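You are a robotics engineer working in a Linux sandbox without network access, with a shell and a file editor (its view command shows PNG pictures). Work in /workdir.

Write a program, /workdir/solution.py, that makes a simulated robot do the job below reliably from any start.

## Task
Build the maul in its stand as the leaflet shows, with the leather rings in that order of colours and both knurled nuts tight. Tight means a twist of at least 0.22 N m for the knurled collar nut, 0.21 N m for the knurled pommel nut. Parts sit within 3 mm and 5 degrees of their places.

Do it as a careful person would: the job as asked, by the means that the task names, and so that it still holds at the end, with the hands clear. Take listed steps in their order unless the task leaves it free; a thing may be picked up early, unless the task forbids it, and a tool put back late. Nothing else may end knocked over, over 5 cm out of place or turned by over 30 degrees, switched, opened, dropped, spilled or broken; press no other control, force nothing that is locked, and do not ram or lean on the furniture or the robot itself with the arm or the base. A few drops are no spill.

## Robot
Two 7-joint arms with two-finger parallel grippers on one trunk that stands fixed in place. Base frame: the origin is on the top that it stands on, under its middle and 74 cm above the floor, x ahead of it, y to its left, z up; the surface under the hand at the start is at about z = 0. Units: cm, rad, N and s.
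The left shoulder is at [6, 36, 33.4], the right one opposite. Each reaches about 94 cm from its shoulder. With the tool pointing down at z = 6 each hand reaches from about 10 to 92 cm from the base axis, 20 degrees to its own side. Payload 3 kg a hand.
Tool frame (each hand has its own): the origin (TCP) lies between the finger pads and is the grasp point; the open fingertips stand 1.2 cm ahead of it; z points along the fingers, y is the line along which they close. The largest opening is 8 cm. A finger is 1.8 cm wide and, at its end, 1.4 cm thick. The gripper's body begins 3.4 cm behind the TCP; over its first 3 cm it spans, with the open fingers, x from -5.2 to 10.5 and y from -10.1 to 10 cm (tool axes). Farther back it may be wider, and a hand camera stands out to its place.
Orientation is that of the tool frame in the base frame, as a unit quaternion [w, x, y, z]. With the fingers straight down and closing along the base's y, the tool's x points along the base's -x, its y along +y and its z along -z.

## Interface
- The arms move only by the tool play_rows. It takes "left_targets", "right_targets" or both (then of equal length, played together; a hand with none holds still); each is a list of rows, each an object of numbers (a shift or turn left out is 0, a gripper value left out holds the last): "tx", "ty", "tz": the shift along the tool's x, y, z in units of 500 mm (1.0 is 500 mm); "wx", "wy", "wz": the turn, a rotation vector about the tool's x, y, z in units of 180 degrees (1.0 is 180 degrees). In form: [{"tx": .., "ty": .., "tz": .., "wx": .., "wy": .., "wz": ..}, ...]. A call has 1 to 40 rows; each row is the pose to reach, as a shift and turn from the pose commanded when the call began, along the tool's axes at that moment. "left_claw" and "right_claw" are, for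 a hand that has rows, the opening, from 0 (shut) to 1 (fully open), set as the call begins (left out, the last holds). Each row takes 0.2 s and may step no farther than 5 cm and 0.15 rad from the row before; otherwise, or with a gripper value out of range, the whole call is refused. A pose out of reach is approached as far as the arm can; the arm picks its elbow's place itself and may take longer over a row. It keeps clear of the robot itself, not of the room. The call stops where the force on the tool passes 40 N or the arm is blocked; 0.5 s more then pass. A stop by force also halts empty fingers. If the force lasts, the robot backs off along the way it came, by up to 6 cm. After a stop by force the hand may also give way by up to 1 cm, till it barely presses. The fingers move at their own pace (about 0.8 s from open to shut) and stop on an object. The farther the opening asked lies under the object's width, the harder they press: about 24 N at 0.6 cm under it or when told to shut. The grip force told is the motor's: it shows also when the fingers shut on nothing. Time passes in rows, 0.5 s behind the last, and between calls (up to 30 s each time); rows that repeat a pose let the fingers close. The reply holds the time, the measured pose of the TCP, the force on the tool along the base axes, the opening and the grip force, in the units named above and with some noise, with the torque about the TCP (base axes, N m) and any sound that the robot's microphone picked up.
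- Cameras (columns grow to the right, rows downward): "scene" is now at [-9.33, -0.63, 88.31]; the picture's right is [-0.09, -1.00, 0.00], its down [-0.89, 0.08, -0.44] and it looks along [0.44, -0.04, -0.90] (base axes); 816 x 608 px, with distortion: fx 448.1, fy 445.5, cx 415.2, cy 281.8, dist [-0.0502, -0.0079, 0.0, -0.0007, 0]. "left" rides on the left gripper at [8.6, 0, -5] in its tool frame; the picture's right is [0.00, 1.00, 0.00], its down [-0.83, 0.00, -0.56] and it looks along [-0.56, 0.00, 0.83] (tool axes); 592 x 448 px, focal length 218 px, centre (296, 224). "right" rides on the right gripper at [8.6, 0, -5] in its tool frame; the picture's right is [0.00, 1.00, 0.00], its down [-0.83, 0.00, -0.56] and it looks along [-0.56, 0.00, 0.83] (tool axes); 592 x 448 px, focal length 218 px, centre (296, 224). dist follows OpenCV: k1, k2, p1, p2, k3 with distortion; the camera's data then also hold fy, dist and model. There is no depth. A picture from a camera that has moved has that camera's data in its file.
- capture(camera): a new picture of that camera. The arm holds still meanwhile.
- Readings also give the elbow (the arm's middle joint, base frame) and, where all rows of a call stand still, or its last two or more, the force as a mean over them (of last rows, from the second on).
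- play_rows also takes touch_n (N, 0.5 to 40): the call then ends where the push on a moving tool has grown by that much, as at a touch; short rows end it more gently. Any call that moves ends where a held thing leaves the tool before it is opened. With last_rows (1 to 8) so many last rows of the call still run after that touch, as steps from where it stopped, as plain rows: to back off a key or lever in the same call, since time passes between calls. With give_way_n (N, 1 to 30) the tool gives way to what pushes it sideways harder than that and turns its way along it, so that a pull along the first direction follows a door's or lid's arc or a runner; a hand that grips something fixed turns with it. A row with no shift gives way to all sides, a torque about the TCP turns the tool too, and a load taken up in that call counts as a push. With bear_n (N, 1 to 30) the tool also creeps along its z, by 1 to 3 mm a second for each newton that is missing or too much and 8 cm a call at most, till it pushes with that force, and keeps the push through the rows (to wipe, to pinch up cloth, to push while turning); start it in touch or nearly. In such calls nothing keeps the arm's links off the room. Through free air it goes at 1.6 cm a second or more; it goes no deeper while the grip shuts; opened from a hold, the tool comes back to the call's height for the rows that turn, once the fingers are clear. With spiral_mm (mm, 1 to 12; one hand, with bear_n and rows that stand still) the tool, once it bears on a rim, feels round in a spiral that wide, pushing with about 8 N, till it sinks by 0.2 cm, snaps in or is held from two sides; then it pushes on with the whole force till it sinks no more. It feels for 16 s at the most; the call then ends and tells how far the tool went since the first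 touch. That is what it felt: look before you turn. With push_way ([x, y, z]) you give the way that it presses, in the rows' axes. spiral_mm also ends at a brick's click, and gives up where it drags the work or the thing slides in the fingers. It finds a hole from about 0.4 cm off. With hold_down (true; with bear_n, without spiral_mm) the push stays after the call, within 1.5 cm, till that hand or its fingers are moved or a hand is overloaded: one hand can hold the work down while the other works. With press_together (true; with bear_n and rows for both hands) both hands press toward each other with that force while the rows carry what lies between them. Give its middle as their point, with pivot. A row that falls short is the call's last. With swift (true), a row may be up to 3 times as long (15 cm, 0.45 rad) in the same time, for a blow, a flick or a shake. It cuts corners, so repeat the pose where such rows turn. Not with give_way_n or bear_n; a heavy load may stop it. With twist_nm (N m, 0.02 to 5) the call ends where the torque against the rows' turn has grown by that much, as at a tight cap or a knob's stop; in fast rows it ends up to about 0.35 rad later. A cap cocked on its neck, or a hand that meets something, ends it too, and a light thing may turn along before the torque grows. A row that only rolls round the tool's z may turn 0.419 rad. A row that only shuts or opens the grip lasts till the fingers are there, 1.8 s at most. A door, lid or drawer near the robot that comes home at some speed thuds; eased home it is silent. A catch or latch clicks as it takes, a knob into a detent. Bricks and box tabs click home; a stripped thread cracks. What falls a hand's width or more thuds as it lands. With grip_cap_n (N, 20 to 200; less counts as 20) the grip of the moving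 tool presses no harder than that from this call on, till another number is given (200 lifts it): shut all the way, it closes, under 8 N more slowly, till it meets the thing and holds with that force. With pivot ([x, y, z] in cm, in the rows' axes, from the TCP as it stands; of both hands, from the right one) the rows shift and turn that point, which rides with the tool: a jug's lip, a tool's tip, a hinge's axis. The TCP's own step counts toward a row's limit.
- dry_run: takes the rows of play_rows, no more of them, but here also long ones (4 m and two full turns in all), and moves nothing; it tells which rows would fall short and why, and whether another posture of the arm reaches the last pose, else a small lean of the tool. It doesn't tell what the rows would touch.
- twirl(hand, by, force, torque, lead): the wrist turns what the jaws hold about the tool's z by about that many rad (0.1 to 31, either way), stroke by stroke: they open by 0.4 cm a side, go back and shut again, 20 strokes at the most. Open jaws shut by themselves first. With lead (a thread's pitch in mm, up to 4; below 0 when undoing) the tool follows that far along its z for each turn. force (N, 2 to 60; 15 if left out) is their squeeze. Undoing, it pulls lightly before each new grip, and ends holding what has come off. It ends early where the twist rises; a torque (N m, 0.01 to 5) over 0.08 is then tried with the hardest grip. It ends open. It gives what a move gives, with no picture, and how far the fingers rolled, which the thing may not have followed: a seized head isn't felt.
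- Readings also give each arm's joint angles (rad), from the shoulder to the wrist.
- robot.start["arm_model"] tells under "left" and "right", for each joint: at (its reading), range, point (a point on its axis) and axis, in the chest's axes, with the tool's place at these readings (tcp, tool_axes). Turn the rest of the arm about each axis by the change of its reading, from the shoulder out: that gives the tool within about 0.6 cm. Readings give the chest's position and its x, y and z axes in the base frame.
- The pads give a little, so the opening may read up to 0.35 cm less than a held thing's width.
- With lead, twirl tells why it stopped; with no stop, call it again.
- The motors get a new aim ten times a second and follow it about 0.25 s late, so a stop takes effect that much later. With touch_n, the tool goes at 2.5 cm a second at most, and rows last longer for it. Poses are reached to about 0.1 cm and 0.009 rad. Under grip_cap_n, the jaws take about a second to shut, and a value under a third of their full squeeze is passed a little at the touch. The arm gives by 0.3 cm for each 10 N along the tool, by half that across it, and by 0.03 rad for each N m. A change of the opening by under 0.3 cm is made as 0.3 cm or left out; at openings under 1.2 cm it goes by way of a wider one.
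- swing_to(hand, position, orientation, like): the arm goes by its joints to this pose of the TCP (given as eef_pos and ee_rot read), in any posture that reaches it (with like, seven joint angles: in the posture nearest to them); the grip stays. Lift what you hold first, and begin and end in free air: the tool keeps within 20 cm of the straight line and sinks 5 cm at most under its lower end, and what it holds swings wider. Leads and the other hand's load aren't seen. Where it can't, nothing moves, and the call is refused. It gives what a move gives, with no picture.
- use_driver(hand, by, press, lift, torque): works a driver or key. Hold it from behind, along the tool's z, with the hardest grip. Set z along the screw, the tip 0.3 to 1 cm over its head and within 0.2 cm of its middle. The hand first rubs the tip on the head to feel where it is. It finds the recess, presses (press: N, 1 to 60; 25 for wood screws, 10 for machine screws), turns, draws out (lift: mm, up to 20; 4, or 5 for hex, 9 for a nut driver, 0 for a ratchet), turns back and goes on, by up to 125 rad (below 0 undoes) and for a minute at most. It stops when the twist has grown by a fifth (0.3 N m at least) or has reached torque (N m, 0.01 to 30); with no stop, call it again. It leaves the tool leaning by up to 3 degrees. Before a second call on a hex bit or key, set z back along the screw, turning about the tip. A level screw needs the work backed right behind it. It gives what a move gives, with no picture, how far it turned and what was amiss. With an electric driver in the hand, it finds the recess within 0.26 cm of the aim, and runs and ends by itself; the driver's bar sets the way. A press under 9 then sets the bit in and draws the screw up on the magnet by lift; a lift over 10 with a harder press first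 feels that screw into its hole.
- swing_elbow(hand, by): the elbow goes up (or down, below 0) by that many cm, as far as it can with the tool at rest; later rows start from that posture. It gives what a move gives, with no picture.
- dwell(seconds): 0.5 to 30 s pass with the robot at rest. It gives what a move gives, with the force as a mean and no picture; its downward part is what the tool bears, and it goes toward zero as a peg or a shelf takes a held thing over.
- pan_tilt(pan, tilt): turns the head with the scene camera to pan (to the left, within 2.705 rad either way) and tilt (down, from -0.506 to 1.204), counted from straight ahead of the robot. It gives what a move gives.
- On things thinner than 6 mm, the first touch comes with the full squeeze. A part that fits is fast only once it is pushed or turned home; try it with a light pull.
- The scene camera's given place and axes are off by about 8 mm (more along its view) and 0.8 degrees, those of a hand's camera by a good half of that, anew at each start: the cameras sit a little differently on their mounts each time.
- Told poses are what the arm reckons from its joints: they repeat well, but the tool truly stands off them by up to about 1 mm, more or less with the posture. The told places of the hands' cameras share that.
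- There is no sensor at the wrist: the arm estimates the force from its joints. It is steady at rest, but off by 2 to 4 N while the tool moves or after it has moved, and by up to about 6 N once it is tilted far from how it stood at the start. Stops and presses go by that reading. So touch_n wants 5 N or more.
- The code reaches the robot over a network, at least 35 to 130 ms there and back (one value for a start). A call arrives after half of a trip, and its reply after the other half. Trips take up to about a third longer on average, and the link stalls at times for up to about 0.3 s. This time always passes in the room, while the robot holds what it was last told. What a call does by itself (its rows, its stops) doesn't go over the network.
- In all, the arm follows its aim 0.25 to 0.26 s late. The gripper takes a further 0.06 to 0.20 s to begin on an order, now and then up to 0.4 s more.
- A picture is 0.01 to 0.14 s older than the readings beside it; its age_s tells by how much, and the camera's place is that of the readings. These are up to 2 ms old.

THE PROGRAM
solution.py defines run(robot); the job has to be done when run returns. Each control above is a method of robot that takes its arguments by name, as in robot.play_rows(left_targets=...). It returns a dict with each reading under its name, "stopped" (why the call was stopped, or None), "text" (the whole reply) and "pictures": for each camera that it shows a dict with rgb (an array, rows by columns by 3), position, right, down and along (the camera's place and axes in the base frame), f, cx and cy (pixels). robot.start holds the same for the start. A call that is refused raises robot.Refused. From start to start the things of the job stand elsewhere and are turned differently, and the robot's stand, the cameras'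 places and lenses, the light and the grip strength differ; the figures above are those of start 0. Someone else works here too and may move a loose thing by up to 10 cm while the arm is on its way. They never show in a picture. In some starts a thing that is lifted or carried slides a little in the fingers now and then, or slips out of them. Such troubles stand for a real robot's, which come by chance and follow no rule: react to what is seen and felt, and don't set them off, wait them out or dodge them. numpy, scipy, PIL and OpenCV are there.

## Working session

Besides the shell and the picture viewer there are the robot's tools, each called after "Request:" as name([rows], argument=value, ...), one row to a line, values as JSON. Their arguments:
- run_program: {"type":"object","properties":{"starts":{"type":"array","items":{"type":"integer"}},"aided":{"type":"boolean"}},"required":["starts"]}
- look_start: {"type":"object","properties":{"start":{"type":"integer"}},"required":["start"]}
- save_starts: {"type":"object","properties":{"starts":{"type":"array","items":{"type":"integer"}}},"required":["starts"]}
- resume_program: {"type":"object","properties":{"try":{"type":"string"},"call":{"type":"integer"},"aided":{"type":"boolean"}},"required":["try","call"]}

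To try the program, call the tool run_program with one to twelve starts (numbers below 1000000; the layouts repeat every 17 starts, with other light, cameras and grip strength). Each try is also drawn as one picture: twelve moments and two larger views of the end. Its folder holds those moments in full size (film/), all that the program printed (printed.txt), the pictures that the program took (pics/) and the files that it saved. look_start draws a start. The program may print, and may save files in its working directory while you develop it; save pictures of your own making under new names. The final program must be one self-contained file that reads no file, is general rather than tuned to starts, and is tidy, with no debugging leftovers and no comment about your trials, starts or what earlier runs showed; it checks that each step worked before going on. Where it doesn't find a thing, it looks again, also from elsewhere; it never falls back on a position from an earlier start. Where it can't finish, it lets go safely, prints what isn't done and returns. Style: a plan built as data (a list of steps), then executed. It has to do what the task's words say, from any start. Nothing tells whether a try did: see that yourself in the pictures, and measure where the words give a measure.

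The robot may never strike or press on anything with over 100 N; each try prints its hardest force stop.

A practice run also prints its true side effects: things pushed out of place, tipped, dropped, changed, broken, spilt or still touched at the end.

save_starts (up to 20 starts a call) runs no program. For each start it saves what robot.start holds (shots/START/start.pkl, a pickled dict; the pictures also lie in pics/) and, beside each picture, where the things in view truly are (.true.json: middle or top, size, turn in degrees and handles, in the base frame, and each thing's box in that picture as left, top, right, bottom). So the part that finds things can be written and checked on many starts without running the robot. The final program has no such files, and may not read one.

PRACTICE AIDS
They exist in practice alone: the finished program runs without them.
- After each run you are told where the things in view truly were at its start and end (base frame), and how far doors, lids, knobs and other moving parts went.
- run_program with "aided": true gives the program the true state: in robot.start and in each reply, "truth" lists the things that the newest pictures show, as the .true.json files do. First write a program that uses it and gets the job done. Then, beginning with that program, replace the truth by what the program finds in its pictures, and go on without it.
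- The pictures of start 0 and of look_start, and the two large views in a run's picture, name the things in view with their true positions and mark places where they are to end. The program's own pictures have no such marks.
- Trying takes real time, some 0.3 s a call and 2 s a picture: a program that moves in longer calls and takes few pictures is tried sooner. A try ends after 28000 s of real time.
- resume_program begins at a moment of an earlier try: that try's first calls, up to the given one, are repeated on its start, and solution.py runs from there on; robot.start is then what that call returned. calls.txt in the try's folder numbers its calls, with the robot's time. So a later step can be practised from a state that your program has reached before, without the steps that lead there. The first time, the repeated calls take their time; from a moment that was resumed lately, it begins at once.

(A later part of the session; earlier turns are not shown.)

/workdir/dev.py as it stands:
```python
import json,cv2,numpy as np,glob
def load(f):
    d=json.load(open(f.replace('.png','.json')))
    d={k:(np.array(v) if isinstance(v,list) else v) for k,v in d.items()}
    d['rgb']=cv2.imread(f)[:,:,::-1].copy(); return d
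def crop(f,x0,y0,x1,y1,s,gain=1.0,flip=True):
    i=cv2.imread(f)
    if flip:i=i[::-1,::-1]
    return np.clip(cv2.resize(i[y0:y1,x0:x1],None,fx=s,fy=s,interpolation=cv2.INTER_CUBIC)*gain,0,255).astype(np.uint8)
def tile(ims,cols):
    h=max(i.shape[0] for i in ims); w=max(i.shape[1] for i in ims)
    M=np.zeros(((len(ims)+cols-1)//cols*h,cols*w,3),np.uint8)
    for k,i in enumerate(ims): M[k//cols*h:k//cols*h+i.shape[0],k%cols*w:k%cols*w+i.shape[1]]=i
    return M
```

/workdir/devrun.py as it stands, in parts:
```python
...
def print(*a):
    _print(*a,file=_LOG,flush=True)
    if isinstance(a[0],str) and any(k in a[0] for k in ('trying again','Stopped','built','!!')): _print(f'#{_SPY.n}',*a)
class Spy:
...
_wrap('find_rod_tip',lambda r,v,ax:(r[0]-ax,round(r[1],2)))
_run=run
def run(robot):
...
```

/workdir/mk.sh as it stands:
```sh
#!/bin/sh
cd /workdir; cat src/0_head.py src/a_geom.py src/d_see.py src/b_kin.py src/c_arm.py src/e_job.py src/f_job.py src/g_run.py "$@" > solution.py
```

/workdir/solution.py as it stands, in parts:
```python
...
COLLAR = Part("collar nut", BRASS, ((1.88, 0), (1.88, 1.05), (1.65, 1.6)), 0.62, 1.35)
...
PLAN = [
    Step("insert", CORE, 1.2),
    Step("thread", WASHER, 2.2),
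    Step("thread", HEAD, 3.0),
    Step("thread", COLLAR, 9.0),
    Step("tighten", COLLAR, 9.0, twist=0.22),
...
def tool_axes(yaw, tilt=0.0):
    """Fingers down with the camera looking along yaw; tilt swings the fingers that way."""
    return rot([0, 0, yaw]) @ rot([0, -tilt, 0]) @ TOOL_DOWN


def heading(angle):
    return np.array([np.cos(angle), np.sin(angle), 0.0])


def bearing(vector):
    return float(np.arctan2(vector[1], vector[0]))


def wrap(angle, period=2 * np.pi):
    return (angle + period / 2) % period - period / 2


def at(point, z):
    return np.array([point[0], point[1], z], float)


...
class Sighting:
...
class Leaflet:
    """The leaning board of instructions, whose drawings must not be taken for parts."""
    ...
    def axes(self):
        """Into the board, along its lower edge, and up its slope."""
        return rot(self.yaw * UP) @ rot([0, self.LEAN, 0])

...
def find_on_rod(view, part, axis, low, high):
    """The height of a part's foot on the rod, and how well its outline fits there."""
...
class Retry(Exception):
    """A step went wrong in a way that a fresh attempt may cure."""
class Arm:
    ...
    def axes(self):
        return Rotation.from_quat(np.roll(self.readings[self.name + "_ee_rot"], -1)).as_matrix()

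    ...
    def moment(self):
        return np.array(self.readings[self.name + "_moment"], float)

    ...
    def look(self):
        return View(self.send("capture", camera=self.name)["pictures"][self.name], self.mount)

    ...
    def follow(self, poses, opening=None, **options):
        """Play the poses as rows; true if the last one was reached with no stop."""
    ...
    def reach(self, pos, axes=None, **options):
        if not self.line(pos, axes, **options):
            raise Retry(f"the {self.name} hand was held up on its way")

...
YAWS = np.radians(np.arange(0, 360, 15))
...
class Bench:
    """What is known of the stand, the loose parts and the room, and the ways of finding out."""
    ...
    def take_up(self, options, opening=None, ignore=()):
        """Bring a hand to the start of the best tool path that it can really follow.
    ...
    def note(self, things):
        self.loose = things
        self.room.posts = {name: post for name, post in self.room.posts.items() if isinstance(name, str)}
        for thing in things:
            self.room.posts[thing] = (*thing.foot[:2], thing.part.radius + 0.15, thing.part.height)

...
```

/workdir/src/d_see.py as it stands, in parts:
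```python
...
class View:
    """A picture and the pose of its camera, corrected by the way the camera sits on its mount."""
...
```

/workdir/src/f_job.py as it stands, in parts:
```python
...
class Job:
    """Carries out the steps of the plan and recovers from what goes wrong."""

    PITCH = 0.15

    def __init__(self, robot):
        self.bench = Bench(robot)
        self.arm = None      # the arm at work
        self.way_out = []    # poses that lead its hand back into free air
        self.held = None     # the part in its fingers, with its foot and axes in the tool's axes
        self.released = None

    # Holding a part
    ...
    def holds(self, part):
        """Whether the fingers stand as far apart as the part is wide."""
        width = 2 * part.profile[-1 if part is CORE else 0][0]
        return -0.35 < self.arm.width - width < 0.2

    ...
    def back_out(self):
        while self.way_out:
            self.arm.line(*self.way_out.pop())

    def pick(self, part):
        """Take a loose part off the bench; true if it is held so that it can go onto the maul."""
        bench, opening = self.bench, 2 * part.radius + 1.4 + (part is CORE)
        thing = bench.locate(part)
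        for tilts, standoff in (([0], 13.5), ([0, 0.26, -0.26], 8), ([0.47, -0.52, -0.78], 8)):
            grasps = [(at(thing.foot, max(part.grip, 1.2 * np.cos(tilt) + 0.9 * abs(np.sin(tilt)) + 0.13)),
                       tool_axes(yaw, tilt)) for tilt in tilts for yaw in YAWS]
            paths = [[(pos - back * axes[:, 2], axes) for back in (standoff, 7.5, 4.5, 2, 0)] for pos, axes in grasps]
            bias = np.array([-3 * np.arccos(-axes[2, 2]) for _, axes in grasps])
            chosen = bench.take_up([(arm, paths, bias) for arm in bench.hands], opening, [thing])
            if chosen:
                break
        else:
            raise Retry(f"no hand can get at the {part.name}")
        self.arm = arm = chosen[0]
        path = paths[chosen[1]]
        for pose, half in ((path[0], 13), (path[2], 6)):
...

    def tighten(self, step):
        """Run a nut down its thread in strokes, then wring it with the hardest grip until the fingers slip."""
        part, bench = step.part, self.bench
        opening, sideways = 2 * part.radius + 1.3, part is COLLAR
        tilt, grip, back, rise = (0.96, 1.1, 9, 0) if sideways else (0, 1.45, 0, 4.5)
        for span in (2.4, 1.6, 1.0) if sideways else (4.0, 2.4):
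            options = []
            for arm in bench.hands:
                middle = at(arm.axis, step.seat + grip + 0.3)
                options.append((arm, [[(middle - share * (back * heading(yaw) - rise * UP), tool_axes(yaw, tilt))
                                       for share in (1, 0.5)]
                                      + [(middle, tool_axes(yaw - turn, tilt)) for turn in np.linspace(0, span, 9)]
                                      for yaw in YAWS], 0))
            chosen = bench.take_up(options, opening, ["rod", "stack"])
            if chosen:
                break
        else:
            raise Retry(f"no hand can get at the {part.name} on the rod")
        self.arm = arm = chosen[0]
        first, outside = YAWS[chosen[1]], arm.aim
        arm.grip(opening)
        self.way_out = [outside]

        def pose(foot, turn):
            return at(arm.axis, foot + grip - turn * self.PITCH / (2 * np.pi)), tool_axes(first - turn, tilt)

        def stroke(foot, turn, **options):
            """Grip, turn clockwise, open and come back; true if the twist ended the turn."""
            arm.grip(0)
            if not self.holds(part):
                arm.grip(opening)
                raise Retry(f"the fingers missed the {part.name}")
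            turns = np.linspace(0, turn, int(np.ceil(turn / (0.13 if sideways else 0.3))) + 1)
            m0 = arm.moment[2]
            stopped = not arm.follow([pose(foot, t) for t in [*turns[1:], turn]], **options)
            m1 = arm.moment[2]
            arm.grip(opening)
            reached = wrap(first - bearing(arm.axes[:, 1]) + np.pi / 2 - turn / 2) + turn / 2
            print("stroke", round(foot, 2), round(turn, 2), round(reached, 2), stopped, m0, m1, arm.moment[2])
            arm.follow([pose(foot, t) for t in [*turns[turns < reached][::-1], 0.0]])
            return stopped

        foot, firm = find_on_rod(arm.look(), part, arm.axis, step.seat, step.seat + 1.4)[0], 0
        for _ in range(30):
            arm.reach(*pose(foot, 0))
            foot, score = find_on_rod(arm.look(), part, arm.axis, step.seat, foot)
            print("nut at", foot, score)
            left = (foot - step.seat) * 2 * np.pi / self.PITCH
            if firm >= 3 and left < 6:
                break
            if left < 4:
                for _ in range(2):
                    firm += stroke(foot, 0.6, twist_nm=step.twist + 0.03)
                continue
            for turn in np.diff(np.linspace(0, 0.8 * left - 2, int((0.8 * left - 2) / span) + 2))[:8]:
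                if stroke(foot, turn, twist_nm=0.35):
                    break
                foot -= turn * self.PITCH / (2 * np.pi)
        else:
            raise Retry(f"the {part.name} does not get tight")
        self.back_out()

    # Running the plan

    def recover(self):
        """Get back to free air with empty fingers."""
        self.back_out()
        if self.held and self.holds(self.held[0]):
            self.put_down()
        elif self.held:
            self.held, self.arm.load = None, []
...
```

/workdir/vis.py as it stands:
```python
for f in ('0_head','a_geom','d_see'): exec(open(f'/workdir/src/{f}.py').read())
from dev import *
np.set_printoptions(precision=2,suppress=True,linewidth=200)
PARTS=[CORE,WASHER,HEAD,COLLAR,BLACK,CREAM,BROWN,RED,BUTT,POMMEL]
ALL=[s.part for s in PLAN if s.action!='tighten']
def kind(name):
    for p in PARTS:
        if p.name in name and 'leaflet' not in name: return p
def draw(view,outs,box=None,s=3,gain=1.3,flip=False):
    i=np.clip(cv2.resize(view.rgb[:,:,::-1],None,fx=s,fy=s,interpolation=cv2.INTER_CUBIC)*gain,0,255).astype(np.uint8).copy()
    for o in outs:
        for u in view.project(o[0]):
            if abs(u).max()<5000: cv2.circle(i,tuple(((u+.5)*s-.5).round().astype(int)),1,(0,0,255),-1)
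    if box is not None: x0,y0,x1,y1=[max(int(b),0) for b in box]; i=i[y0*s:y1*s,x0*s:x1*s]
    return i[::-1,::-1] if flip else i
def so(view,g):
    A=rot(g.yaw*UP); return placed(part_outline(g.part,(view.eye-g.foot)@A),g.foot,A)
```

```bash
cd /workdir && sed -n 148,235p runs/039_start1/calls.txt | cut -c1-200 | awk 'NR<12 || NR>70'; ls runs/039_start1/pics | tail -60 | tr '\n' ' '; tail -12 runs/039_start1/log.txt | cut -c1-200
```

```text
148 214.9 s play_rows
149 215.0 s capture
150 219.3 s swing_to
151 219.5 s dry_run
152 220.5 s play_rows
153 220.6 s capture
154 222.3 s play_rows
155 222.4 s capture
156 223.7 s play_rows
157 228.3 s play_rows
158 229.6 s play_rows
218 410.7 s play_rows
219 415.1 s play_rows
220 416.8 s play_rows
221 421.4 s play_rows
222 422.5 s play_rows
223 422.6 s capture
224 424.4 s play_rows
225 426.6 s play_rows
226 428.2 s play_rows
227 430.1 s play_rows
228 431.5 s play_rows
229 433.1 s play_rows
230 434.7 s play_rows
231 436.2 s swing_to
232 436.4 s dry_run
233 437.4 s play_rows
234 437.6 s capture
235 439.2 s play_rows
144_right.json 144_right.png 148_right.json 148_right.png 154_right.json 154_right.png 158_right.json 158_right.png 161_right.json 161_right.png 167_right.json 167_right.png 173_right.json 173_right.png 178_right.json 178_right.png 183_right.json 183_right.png 185_right.json 185_right.png 225_right.json 225_right.png 264_right.json 264_right.png 276_right.json 276_right.png 278_right.json 278_right.png 284_right.json 284_right.png 291_right.json 291_right.png 303_right.json 303_right.png 305_right.json 305_right.png 311_right.json 311_right.png 317_right.json 317_right.png 329_right.json 329_right.png 331_right.json 331_right.png 342_right.json 342_right.png 344_right.json 344_right.png 351_right.json 351_right.png 357_right.json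 357_right.png 364_right.json 364_right.png 366_right.json 366_right.png 373_right.json 373_right.png 385_scene.json 385_scene.png the fingers missed the collar nut; trying again
#318 find_on_rod collar nut [9.68 0.47] TRUE [36.0, 4.5, 9.8] yaw 93.0 tilt 0 z [9.0, 10.6]
#320 find_on_rod collar nut [10.18  0.33] TRUE [36.0, 4.5, 9.8] yaw 93.0 tilt 0 z [9.0, 10.6]
nut at 10.18335811380281 0.3340567
#322 562.9 play_ r [35.87, 4.64, 12.06] F [-0.1, -2.8, 2.6] w 0.76 stopped in row 13 (right hand): the held thing left the tool; the commanded pose is now the measured one
stroke 10.18 2.35 1.54 True 0.27 -0.07 0.04
#326 find_on_rod collar nut [9.08 0.32] TRUE [36.0, 4.5, 9.8] yaw 92.0 tilt 0 z [9.0, 10.6]
nut at 9.080948685787039 0.31504017
#328 571.5 play_ r [36.03, 4.46, 10.71] F [-1.3, 0.1, 1.3] w 3.73 stopped in row 3 (right hand): the torque grew by the amount asked; the commanded pose is now the measured one
stroke 9.08 0.6 0.1 True 0.25 0.25 0.11
the fingers missed the collar nut; trying again
Stopped: the collar nut could not be mounted. Not done: tighten collar nut, thread black leather ring, thread cream leather ring, thread brown leather ring, thread brown leather ring, thread red leath
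```

```bash
cd /workdir && python3 -c "
from vis import *
d='runs/039_start1/pics/'
ims=[]
for f,z in (('183_right',10.05),('185_right',10.05),('225_right',9.55),('264_right',9.0),('276_right',9.0),('278_right',9.0)):
    v=View(load(d+f+'.png'),np.array([-0.64,0.23,-1.12,0,0.01,0]))
    print(f,v.eye)
    ims.append(crop(d+f+'.png',196,120,396,300,3,1.2))
cv2.imwrite('v/a.png',tile(ims,3))
"; cat runs/039_start1/pics/264_right.json
```

```text
183_right [49.02 18.45  6.49]
185_right [42.64 12.06  7.32]
225_right [42.66 12.04  6.93]
264_right [42.71 12.    6.41]
276_right [48.96 18.37  6.57]
278_right [42.65 11.99  6.92]
{"position": [42.37, 10.76, 6.16], "right": [0.7031, -0.7111, -0.0027], "down": [-0.0078, -0.0117, 0.9999], "along": [-0.711, -0.703, -0.0138], "f": 217.6, "cx": 296.0, "cy": 224.0, "age_s": 0.095}
```

View /workdir/v/a.png

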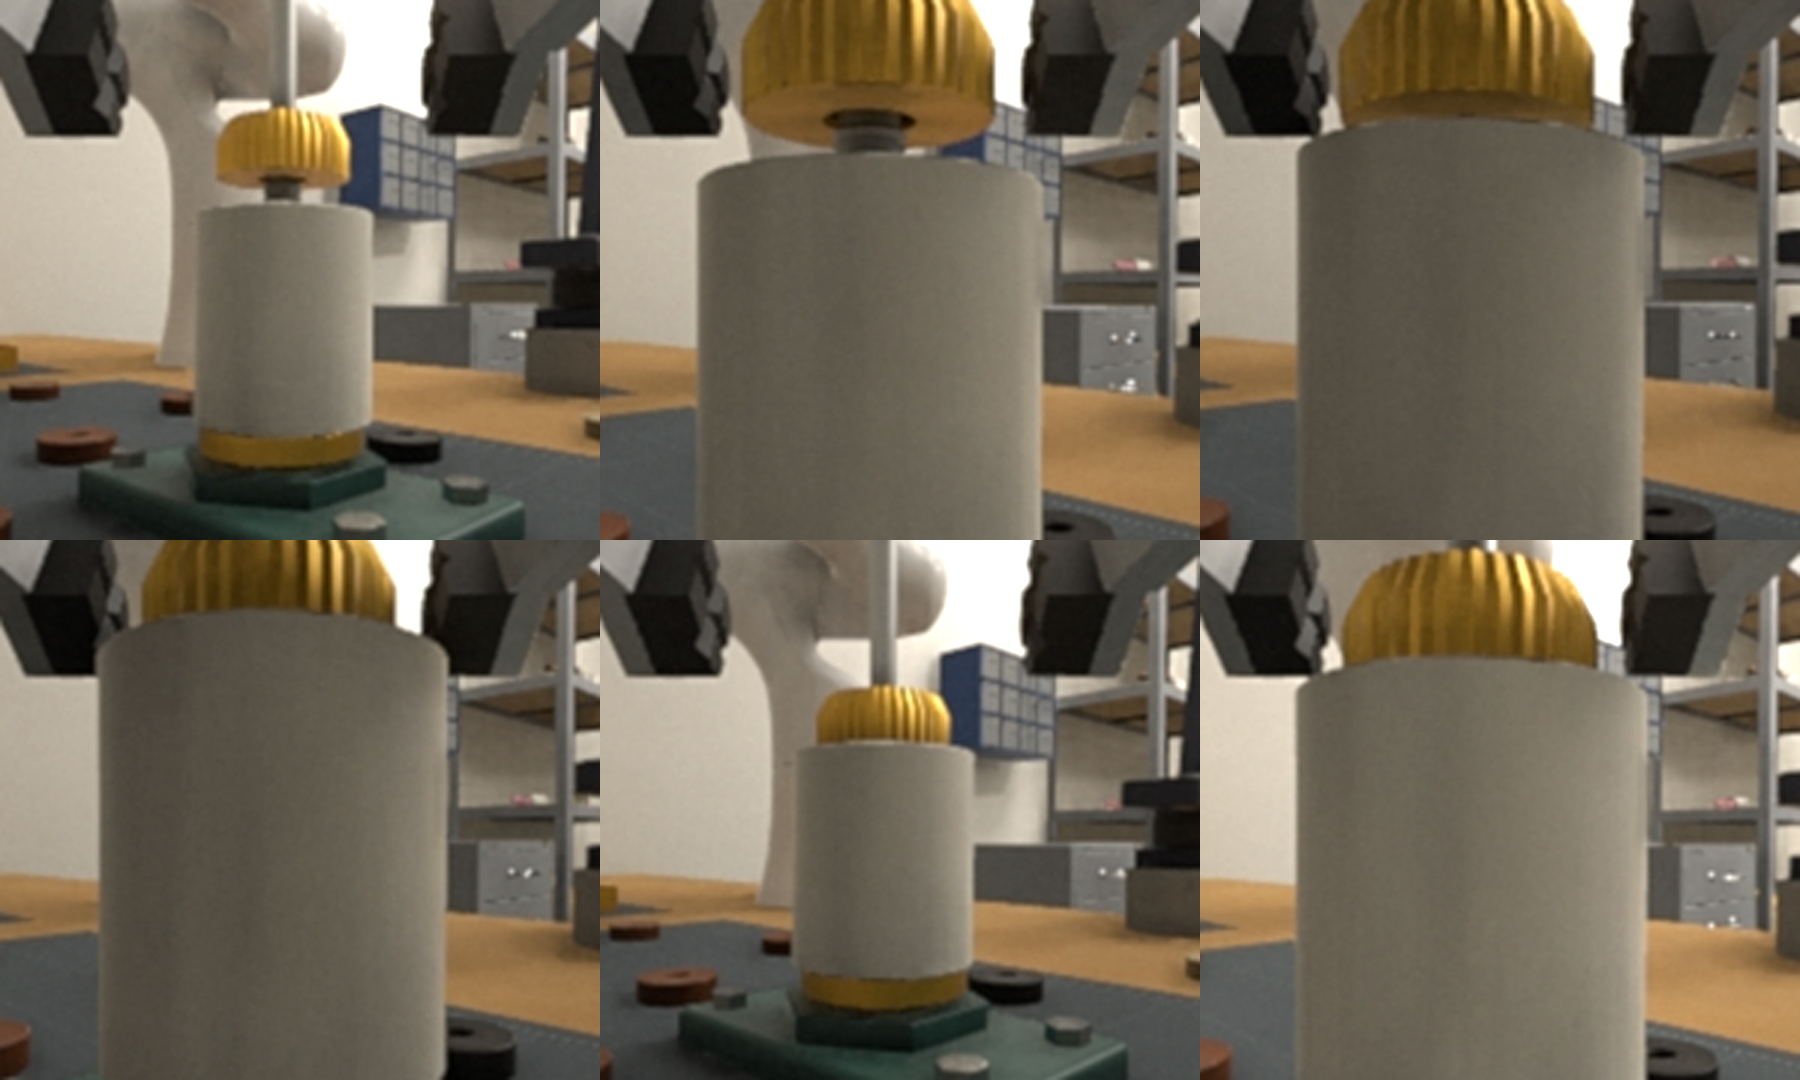

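```bash
cd /workdir && python3 - <<'E'
s=open('src/f_job.py').read()
a=s.index('    def tighten(self, step):'); b=s.index('    # Running the plan')
new='''    def tighten(self, step):
        """Run a nut down its thread in long strokes, then wring it in short ones with the hardest grip."""
        part, sideways = step.part, step.part is COLLAR
        opening = 2 * part.radius + 1.3
        tilt, grip, back, short = (0.96, 1.7, 9, 0.5) if sideways else (0.0, 1.5, 0, 1.0)

        def pose(arm, yaw, turn=0.0, out=0.0, rise=0.0):
            height = step.seat + grip + rise - turn * self.LEAD
            return at(arm.axis - out * heading(yaw), height), tool_axes(yaw - turn, tilt)

        for span in (2.4, 1.6, 1.0) if sideways else (4.0, 2.4):
            options = [(arm, [[pose(arm, yaw, 0, out, 3.5) for out in (back, back / 2, 0)]
                              + [pose(arm, yaw, turn) for turn in np.linspace(0, span, 9)] for yaw in YAWS], 0)
                       for arm in self.bench.hands]
            chosen = self.bench.take_up(options, opening, ["rod", "stack"])
            if chosen:
                break
        else:
            raise Retry(f"no hand can get at the {part.name} on the rod")
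        self.arm, yaw = arm, _ = chosen[0], YAWS[chosen[1]]
        arm.grip(opening)
        self.way_out = [arm.aim, pose(arm, yaw, rise=3.5)]

        def turn_left():
            """How far the nut has yet to be turned to its seat, as seen."""
            arm.reach(*self.way_out[-1])
            foot, score = find_on_rod(arm.look(), part, arm.axis, step.seat - 0.3, step.seat + 1.4)
            if score < 0.35:
                raise Retry(f"the {part.name} is not seen on the rod")
            arm.reach(*pose(arm, yaw), pace=1.5)
            return (foot - step.seat) / self.LEAD

        def stroke(turn, **options):
            """Grip, turn clockwise, open and come back; true if the twist ended the turn."""
            arm.grip(0)
            if not self.holds(part):
                arm.grip(opening)
                raise Retry(f"the fingers missed the {part.name}")
            turns = np.linspace(0, turn, int(np.ceil(turn / (0.13 if sideways else 0.3))) + 1)
            m0 = arm.moment[2]
            firm = not arm.follow([pose(arm, yaw, t) for t in [*turns[1:], turn]], **options) and self.holds(part)
            m1, g = arm.moment[2], arm.readings[arm.name + "_grip_force"]
            arm.grip(opening)
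            reached = wrap(yaw - bearing(arm.axes[:, 1]) + np.pi / 2 - turn / 2) + turn / 2
            print("stroke", round(turn, 2), round(reached, 2), firm, m0, m1, arm.moment[2], "grip", g, arm.pos - arm.axis)
            arm.follow([pose(arm, yaw, t) for t in [*turns[turns < reached][::-1], 0.0]])
            return firm

        for _ in range(6):
            left = turn_left()
            run = 0.85 * left - 2
            if left < 4 or any(stroke(run / np.ceil(run / span), twist_nm=0.35) for _ in np.arange(0, run, span)):
                break
        firm = 0
        for _ in np.arange(0, max(left, 0) + 10, short):
            firm = firm + 1 if stroke(short, twist_nm=step.twist + 0.03) else 0
            if firm == 3:
                break
        stroke(0.7 * short)
        if turn_left() > 8:
            raise Retry(f"the {part.name} has not come down to its seat")
        self.back_out()

'''
s=s[:a]+new+s[b:]
s=s.replace("    PITCH = 0.15\n","    LEAD = 0.15 / (2 * np.pi)  # how far a nut sinks for each rad\n")
s=s.replace("bias = np.array([-3 * np.arccos(-axes[2, 2]) for _, axes in grasps])","bias = -3 * np.repeat(np.abs(tilts), len(YAWS))")
open('src/f_job.py','w').write(s)

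s=open('devrun.py').read()
a=s.index('_run=run')
s=s[:a]+'''import pickle,base64
_KEYS=('scene_mount','stand','leaflet','loose','mistaken','wanted')
_PN={p.name:p for p in [st.part for st in PLAN]}
def _dump(job,done):
    b=job.bench
    d=dict(done=done,scene_mount=b.scene_mount,stand=b.stand,leaflet=(b.leaflet.edge,b.leaflet.yaw),loose=[(t.part.name,t.foot,t.score,t.yaw) for t in b.loose],
      wanted=[p.name for p in b.wanted],posts={k:v for k,v in b.room.posts.items() if isinstance(k,str)},solids=b.room.solids,arms=[(a.mount,a.axis,a.parking) for a in b.arms],
      model={k:b.arms[0].readings[k] for k in ('arm_model','chest position','chest axes')},readings={k:v for k,v in b.arms[0].readings.items() if k.startswith(('left_','right_'))})
    pickle.dump(d,open(f'state_{_SPY.n}.pkl','wb')); print(f'#{_SPY.n} STATE done',done)
_RESUME=None
_co=Job.carry_out; _done=[0]
def _carry_out(job,step):
    if _done[0]==0: _dump(job,0)
    _co(job,step); _done[0]+=1; _dump(job,_done[0])
Job.carry_out=_carry_out
_run=run
def run(robot):
    global _SPY
    _SPY=Spy(robot); t=_t.process_time()
    if _RESUME:
        d=pickle.loads(base64.b64decode(_RESUME[1])); _SPY.n=_RESUME[0]; _SPY.start={**d['model'],**d['readings'],**robot.start}
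        def prep(b):
            b.scene_mount,b.stand,b.leaflet,b.wanted=d['scene_mount'],d['stand'],Leaflet(*d['leaflet']),[_PN[n] for n in d['wanted']]
            b.room.posts,b.room.solids=d['posts'],d['solids']; b.note([Sighting(_PN[n],f,s,y) for n,f,s,y in d['loose']])
            for a,v in zip(b.arms,d['arms']): a.mount,a.axis,a.parking=v
        Bench.prepare=prep; _done[0]=d['done']; PLAN[:]=PLAN[d['done']:_RESUME[2]]
    _run(_SPY)
    T=_SPY.capture(camera='scene').get('truth',[]); _print('cpu',round(_t.process_time()-t),'calls',_SPY.n)
'''
open('devrun.py','w').write(s)
open('res.sh','w').write('''#!/bin/sh
# res.sh RUN CALL [last step]: dev build that resumes from a saved state
cd /workdir; sh mk.sh devrun.py; echo "_RESUME=($2,'$(base64 -w0 runs/$1/state_$2.pkl)',${3:-None})" >> solution.py
''')
E
sh mk.sh devrun.py
```

```text
(no output)
```

Request:
run_program(starts=[1,2], aided=true)

```text
start 1: the program ran to its end; ended at 559 s after 304 calls; force stops 0; side effects: none; picture: runs/040_start1/film.png
truly, at the start (base frame, cm): maul core middle [59.9, 31.3, 10.2], turned -16.0 degrees; wide brass washer middle [42.9, 25.7, 0.4], turned 9.0 degrees; nylon head middle [14.1, 20.8, 3.0], turned 160.0 degrees; black leather ring middle [26.9, 2.3, 0.5], turned 98.0 degrees; cream leather ring middle [27.4, 31.3, 0.5], turned -12.0 degrees; brown leather ring middle [31.0, -24.6, 0.5], turned 38.0 degrees; brown leather ring middle [26.9, -13.1, 0.5], turned 7.0 degrees; red leather ring middle [9.8, -21.8, 0.5], turned 72.0 degrees; brown leather ring middle [44.0, 0.7, 0.5], turned -72.0 degrees; brown leather ring middle [36.7, -7.0, 0.5], turned 100.0 degrees; cream leather ring middle [16.4, 7.3, 0.5], turned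 80.0 degrees; black leather ring middle [41.2, -23.3, 0.5], turned 101.0 degrees; butt plate middle [28.1, 15.9, 0.4], turned 44.0 degrees; knurled collar nut middle [29.4, 24.6, 0.8], turned 118.0 degrees; knurled pommel nut middle [34.8, 16.3, 1.1], turned -174.0 degrees; maul leaflet middle [61.0, -0.6, 13.3], turned -92.0 degrees
truly, at the end (base frame, cm): maul core middle [36.0, 4.5, 11.4], turned -32.0 degrees; nylon head middle [36.0, 4.6, 6.0], turned 156.0 degrees; black leather ring middle [36.0, 4.5, 11.1], turned 98.0 degrees; cream leather ring middle [27.4, 31.3, 0.5], turned -12.0 degrees; brown leather ring middle [31.0, -24.6, 0.5], turned 38.0 degrees; brown leather ring middle [26.9, -13.1, 0.5], turned 7.0 degrees; red leather ring middle [9.8, -21.8, 0.5], turned 72.0 degrees; brown leather ring middle [44.0, 0.7, 0.5], turned -72.0 degrees; brown leather ring middle [36.7, -7.0, 0.5], turned 100.0 degrees; cream leather ring middle [16.4, 7.3, 0.5], turned 80.0 degrees; black leather ring middle [19.1, -4.7, 1.6], turned 60.0 degrees; butt plate middle [28.1, 15.9, 0.4], turned 44.0 degrees; knurled collar nut middle [36.0, 4.5, 9.8], turned 106.0 degrees; knurled pommel nut middle [34.8, 16.3, 1.1], turned -174.0 degrees
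#254 the black leather ring is not seen in its place; trying again
#298 the black leather ring is not seen in its place; trying again
#303 no hand can get at the black leather ring; trying again
#303 no hand can get at the black leather ring; trying again
#303 no hand can get at the black leather ring; trying again
#303 no hand can get at the black leather ring; trying again
#303 Stopped: the black leather ring could not be mounted. Not done: thread black leather ring, thread cream leather ring, thread brown leather ring, thread brown leather ring, thread red leather ring, thread brown leather ring, thread brown leather ring, thread cream leather ring, thread black leather ring, thread butt plate, thread pommel nut, tighten pommel nut
cpu 17 calls 304

start 2: the program ran to its end; ended at 1091 s after 739 calls; force stops 0; side effects: none; picture: runs/040_start2/film.png
truly, at the start (base frame, cm): maul core middle [26.7, 39.9, 10.2], turned -15.0 degrees; wide brass washer middle [25.5, -0.1, 0.4], turned -118.0 degrees; nylon head middle [30.5, 21.6, 3.0], turned -114.0 degrees; black leather ring middle [40.4, 25.9, 0.5], turned 13.0 degrees; cream leather ring middle [29.1, -17.4, 0.5], turned -88.0 degrees; brown leather ring middle [12.0, -13.7, 0.5], turned 45.0 degrees; brown leather ring middle [17.6, -3.1, 0.5], turned -153.0 degrees; red leather ring middle [40.4, 0.4, 0.5], turned 32.0 degrees; brown leather ring middle [43.1, -15.3, 0.5], turned 157.0 degrees; brown leather ring middle [39.5, 13.1, 0.5], turned -128.0 degrees; cream leather ring middle [22.4, 7.1, 0.5], turned 166.0 degrees; black leather ring middle [29.1, -29.6, 0.5], turned 63.0 degrees; butt plate middle [34.1, 42.2, 0.4], turned -151.0 degrees; knurled collar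 nut middle [16.3, 23.3, 0.8], turned 23.0 degrees; knurled pommel nut middle [20.7, 16.3, 1.1], turned 161.0 degrees; maul leaflet middle [54.5, 11.6, 13.3], turned -89.0 degrees
truly, at the end (base frame, cm): maul core middle [31.0, 9.5, 11.4], turned -91.0 degrees; nylon head middle [31.0, 9.6, 6.0], turned -121.0 degrees; black leather ring middle [40.4, 25.9, 0.5], turned 13.0 degrees; cream leather ring middle [29.1, -17.4, 0.5], turned -88.0 degrees; brown leather ring middle [31.0, 9.5, 14.1], turned 125.0 degrees; brown leather ring middle [17.6, -3.1, 0.5], turned -153.0 degrees; red leather ring middle [40.4, 0.4, 0.5], turned 32.0 degrees; brown leather ring middle [31.0, 9.5, 15.1], turned 155.0 degrees; brown leather ring middle [31.0, 9.5, 13.1], turned -157.0 degrees; cream leather ring middle [31.0, 9.5, 12.1], turned 151.0 degrees; black leather ring middle [31.0, 9.5, 11.1], turned 136.0 degrees; butt plate middle [34.1, 42.2, 0.4], turned -151.0 degrees; knurled collar nut middle [31.0, 9.5, 9.8], turned 9.0 degrees; knurled pommel nut middle [20.7, 16.3, 1.1], turned 161.0 degrees
#604 the brown leather ring is not seen in its place; trying again
#627 the brown leather ring is not seen in its place; trying again
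#648 the brown leather ring is not seen in its place; trying again
#655 the brown leather ring is not where it was seen; trying again
#696 no brown leather ring is to be seen; trying again
#734 no brown leather ring is to be seen; trying again
#734 Stopped: the brown leather ring could not be mounted. Not done: thread brown leather ring, thread brown leather ring, thread red leather ring, thread brown leather ring, thread brown leather ring, thread cream leather ring, thread black leather ring, thread butt plate, thread pommel nut, tighten pommel nut
cpu 34 calls 739
```

```bash
cd /workdir; ls runs | tail -3; sed -n '/STATE done 4/,$p' runs/040_start1/log.txt | cut -c1-210
```

```text
039_start1
040_start1
040_start2
#133 STATE done 4
#138 find_on_rod collar nut [10.13  0.73] TRUE [36.0, 4.5, 10.8] yaw 118.0 tilt 0 z [10.0, 11.7]
stroke 2.38 2.38 False 0.25 0.01 0.14 grip 23.1 [ 0.    0.04 10.64]
stroke 2.38 2.38 False 0.12 0.02 0.01 grip 23.0 [ 0.03  0.04 10.62]
stroke 2.38 2.38 False 0.21 0.01 -0.02 grip 22.4 [ 0.06  0.07 10.66]
stroke 2.38 2.38 False 0.13 -0.02 -0.03 grip 22.9 [ 0.05  0.02 10.63]
stroke 2.38 2.38 False 0.1 -0.08 -0.1 grip 22.4 [ 0.06  0.1  10.63]
stroke 2.38 2.38 False 0.19 0.1 0.07 grip 22.9 [ 0.08  0.05 10.63]
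stroke 2.38 2.38 False 0.06 -0.08 -0.05 grip 22.6 [ 0.05  0.06 10.58]
stroke 2.38 2.39 False 0.23 0.0 0.02 grip 23.1 [ 0.06  0.05 10.68]
stroke 2.38 2.38 False 0.32 0.03 0.05 grip 23.4 [ 0.1   0.03 10.64]
stroke 2.38 2.38 False 0.22 0.1 -0.03 grip 22.4 [ 0.06  0.12 10.65]
stroke 2.38 2.38 False 0.18 -0.03 0.07 grip 22.0 [ 0.08  0.09 10.62]
stroke 2.38 2.39 False 0.26 -0.05 0.03 grip 23.4 [ 0.07  0.11 10.65]
stroke 2.38 2.38 False 0.18 0.11 0.13 grip 22.6 [ 0.    0.09 10.67]
stroke 2.38 2.38 False 0.14 0.1 0.12 grip 23.2 [ 0.    0.13 10.69]
stroke 2.38 2.38 False 0.15 -0.01 0.05 grip 22.8 [-0.01  0.08 10.57]
stroke 2.38 2.38 False 0.28 0.12 -0.02 grip 22.8 [-0.02  0.15 10.66]
#205 find_on_rod collar nut [9.06 0.72] TRUE [36.0, 4.5, 9.8] yaw 116.0 tilt 0 z [9.0, 10.6]
#208 415.7 play_ r [36.07, 4.58, 10.73] F [0.2, -1.1, 2.0] w 3.7 stopped in row 3 (right hand): the torque grew by the amount asked; the commanded pose is now the measured one
stroke 0.5 0.27 True 0.3 0.24 0.22 grip 23.1 [ 0.12  0.11 10.72]
#212 421.6 play_ r [36.0, 4.46, 10.73] F [0.7, -2.4, 1.6] w 3.7 stopped in row 4 (right hand): the torque grew by the amount asked; the commanded pose is now the measured one
stroke 0.5 0.27 True 0.22 -0.01 0.07 grip 22.1 [ 0.03 -0.01 10.73]
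#216 427.1 play_ r [36.02, 4.5, 10.7] F [0.5, 0.0, 0.6] w 3.66 stopped in row 3 (right hand): the torque grew by the amount asked; the commanded pose is now the measured one
stroke 0.5 0.25 True 0.07 0.07 0.06 grip 21.2 [ 0.06  0.02 10.7 ]
stroke 0.35 0.35 False 0.15 0.55 0.03 grip 22.2 [ 0.06 -0.05 10.7 ]
#224 find_on_rod collar nut [9.05 0.74] TRUE [36.0, 4.5, 9.8] yaw 106.0 tilt 0 z [9.0, 10.6]
#227 STATE done 5
#237 sharpen black leather ring [ 41.16 -23.17   0.  ] 0.0 0.77 TRUE [41.2, -23.3, 0.5] yaw 101.0 tilt 0 z [0.0, 1.0]
#240 sharpen black leather ring [ 41.17 -23.14   0.  ] 0.0 0.66 TRUE [41.2, -23.3, 0.5] yaw 101.0 tilt 0 z [0.0, 1.0]
#245 find_held black leather ring foot [ 41.7  -23.04  -0.3 ] intool [-0.46  0.16  1.65] lean [2.1 0. ] yaw 0.0 q 0.81 TRUE [41.3, -23.1, 0.5] yaw 100.0 tilt 0 z [0.0, 1.0]
#249 find_held black leather ring foot [36.33  4.65 23.71] intool [-0.47  0.14  1.67] lean [1.7 0. ] yaw 0.1 q 0.74 TRUE [35.9, 4.6, 24.5] yaw 100.0 tilt 0 z [24.0, 25.0]
#249 find_rod_tip [-0.53  0.23  0.  ] 0.9
#251 480.2 play_ l [34.86, 4.77, 22.99] F [-1.0, 1.2, 1.9] w 3.1 stopped in row 7 (left hand): the force on the tool changed by as much as was asked; the commanded pose now lies on the row's line, as far along 
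#252 481.4 play_ l [34.86, 4.77, 22.99] F [-0.9, 1.3, 1.6] w 4.82 heard: thud
#254 find_on_rod black leather ring [12.4   0.66] TRUE [26.9, 2.3, 0.5] yaw 98.0 tilt 0 z [0.0, 1.0]
the black leather ring is not seen in its place; trying again
#264 sharpen black leather ring [26.89  2.24  0.  ] 0.0 0.77 TRUE [26.9, 2.3, 0.5] yaw 98.0 tilt 0 z [0.0, 1.0]
#267 sharpen black leather ring [26.9   2.26  0.  ] 0.0 0.67 TRUE [26.9, 2.3, 0.5] yaw 98.0 tilt 0 z [0.0, 1.0]
#272 find_held black leather ring foot [27.12  2.37 -0.11] intool [-0.27 -0.04  1.46] lean [1.4 0.6] yaw -0.0 q 0.73 TRUE [27.0, 2.2, 0.5] yaw 98.0 tilt 0 z [0.0, 1.0]
#277 find_held black leather ring foot [36.17  4.73 23.8 ] intool [-0.34 -0.    1.55] lean [1.1 0.8] yaw 15.0 q 0.78 TRUE [36.0, 4.5, 24.6] yaw 113.0 tilt 0 z [24.0, 25.1]
#277 find_rod_tip [ 0.03 -0.05  0.  ] 0.9
#279 520.4 play_ r [35.76, 4.21, 22.96] F [0.7, -1.1, -0.6] w 3.1 stopped in row 7 (right hand): the force on the tool changed by as much as was asked; the commanded pose now lies on the row's line, as far alon
#281 find_held black leather ring foot [36.13  4.67 23.85] intool [-0.38 -0.01  1.53] lean [2.8 1. ] yaw 14.9 q 0.77 TRUE [36.0, 4.4, 24.6] yaw 112.0 tilt 1 z [24.0, 25.1]
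#281 find_rod_tip [ 0.06 -0.04  0.  ] 0.9
#283 524.9 play_ r [35.87, 4.24, 22.91] F [0.2, -1.4, 1.4] w 3.1 stopped in row 7 (right hand): the force on the tool changed by as much as was asked; the commanded pose now lies on the row's line, as far along
#285 find_held black leather ring foot [36.11  4.75 23.86] intool [-0.43 -0.05  1.56] lean [3.8 0.9] yaw 14.9 q 0.78 TRUE [35.9, 4.4, 24.6] yaw 112.0 tilt 2 z [24.0, 25.2]
#285 find_rod_tip [ 0.08 -0.    0.  ] 0.9
#287 529.3 play_ r [36.06, 4.18, 22.93] F [0.6, -1.2, 0.9] w 3.1 stopped in row 7 (right hand): the force on the tool changed by as much as was asked; the commanded pose now lies on the row's line, as far along
#289 find_held black leather ring foot [36.14  4.75 23.88] intool [-0.41 -0.02  1.53] lean [4.  0.9] yaw 14.9 q 0.82 TRUE [35.9, 4.4, 24.6] yaw 112.0 tilt 3 z [24.0, 25.2]
#289 find_rod_tip [ 0.08 -0.02  0.  ] 0.88
#291 533.7 play_ r [35.64, 4.21, 22.92] F [-1.0, -1.5, 1.8] w 3.1 stopped in row 7 (right hand): the force on the tool changed by as much as was asked; the commanded pose now lies on the row's line, as far alon
#293 find_held black leather ring foot [36.15  4.76 23.92] intool [-0.42 -0.02  1.52] lean [4.9 0.7] yaw 14.8 q 0.77 TRUE [36.0, 4.5, 24.6] yaw 112.0 tilt 3 z [24.0, 25.3]
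#293 find_rod_tip [ 0.09 -0.    0.  ] 0.88
#298 find_on_rod black leather ring [10.11  0.67] TRUE [36.0, 4.5, 11.1] yaw 98.0 tilt 0 z [10.6, 11.6]
the black leather ring is not seen in its place; trying again
no hand can get at the black leather ring; trying again
no hand can get at the black leather ring; trying again
no hand can get at the black leather ring; trying again
no hand can get at the black leather ring; trying again
Stopped: the black leather ring could not be mounted. Not done: thread black leather ring, thread cream leather ring, thread brown leather ring, thread brown leather ring, thread red leather ring, thread brown 
```

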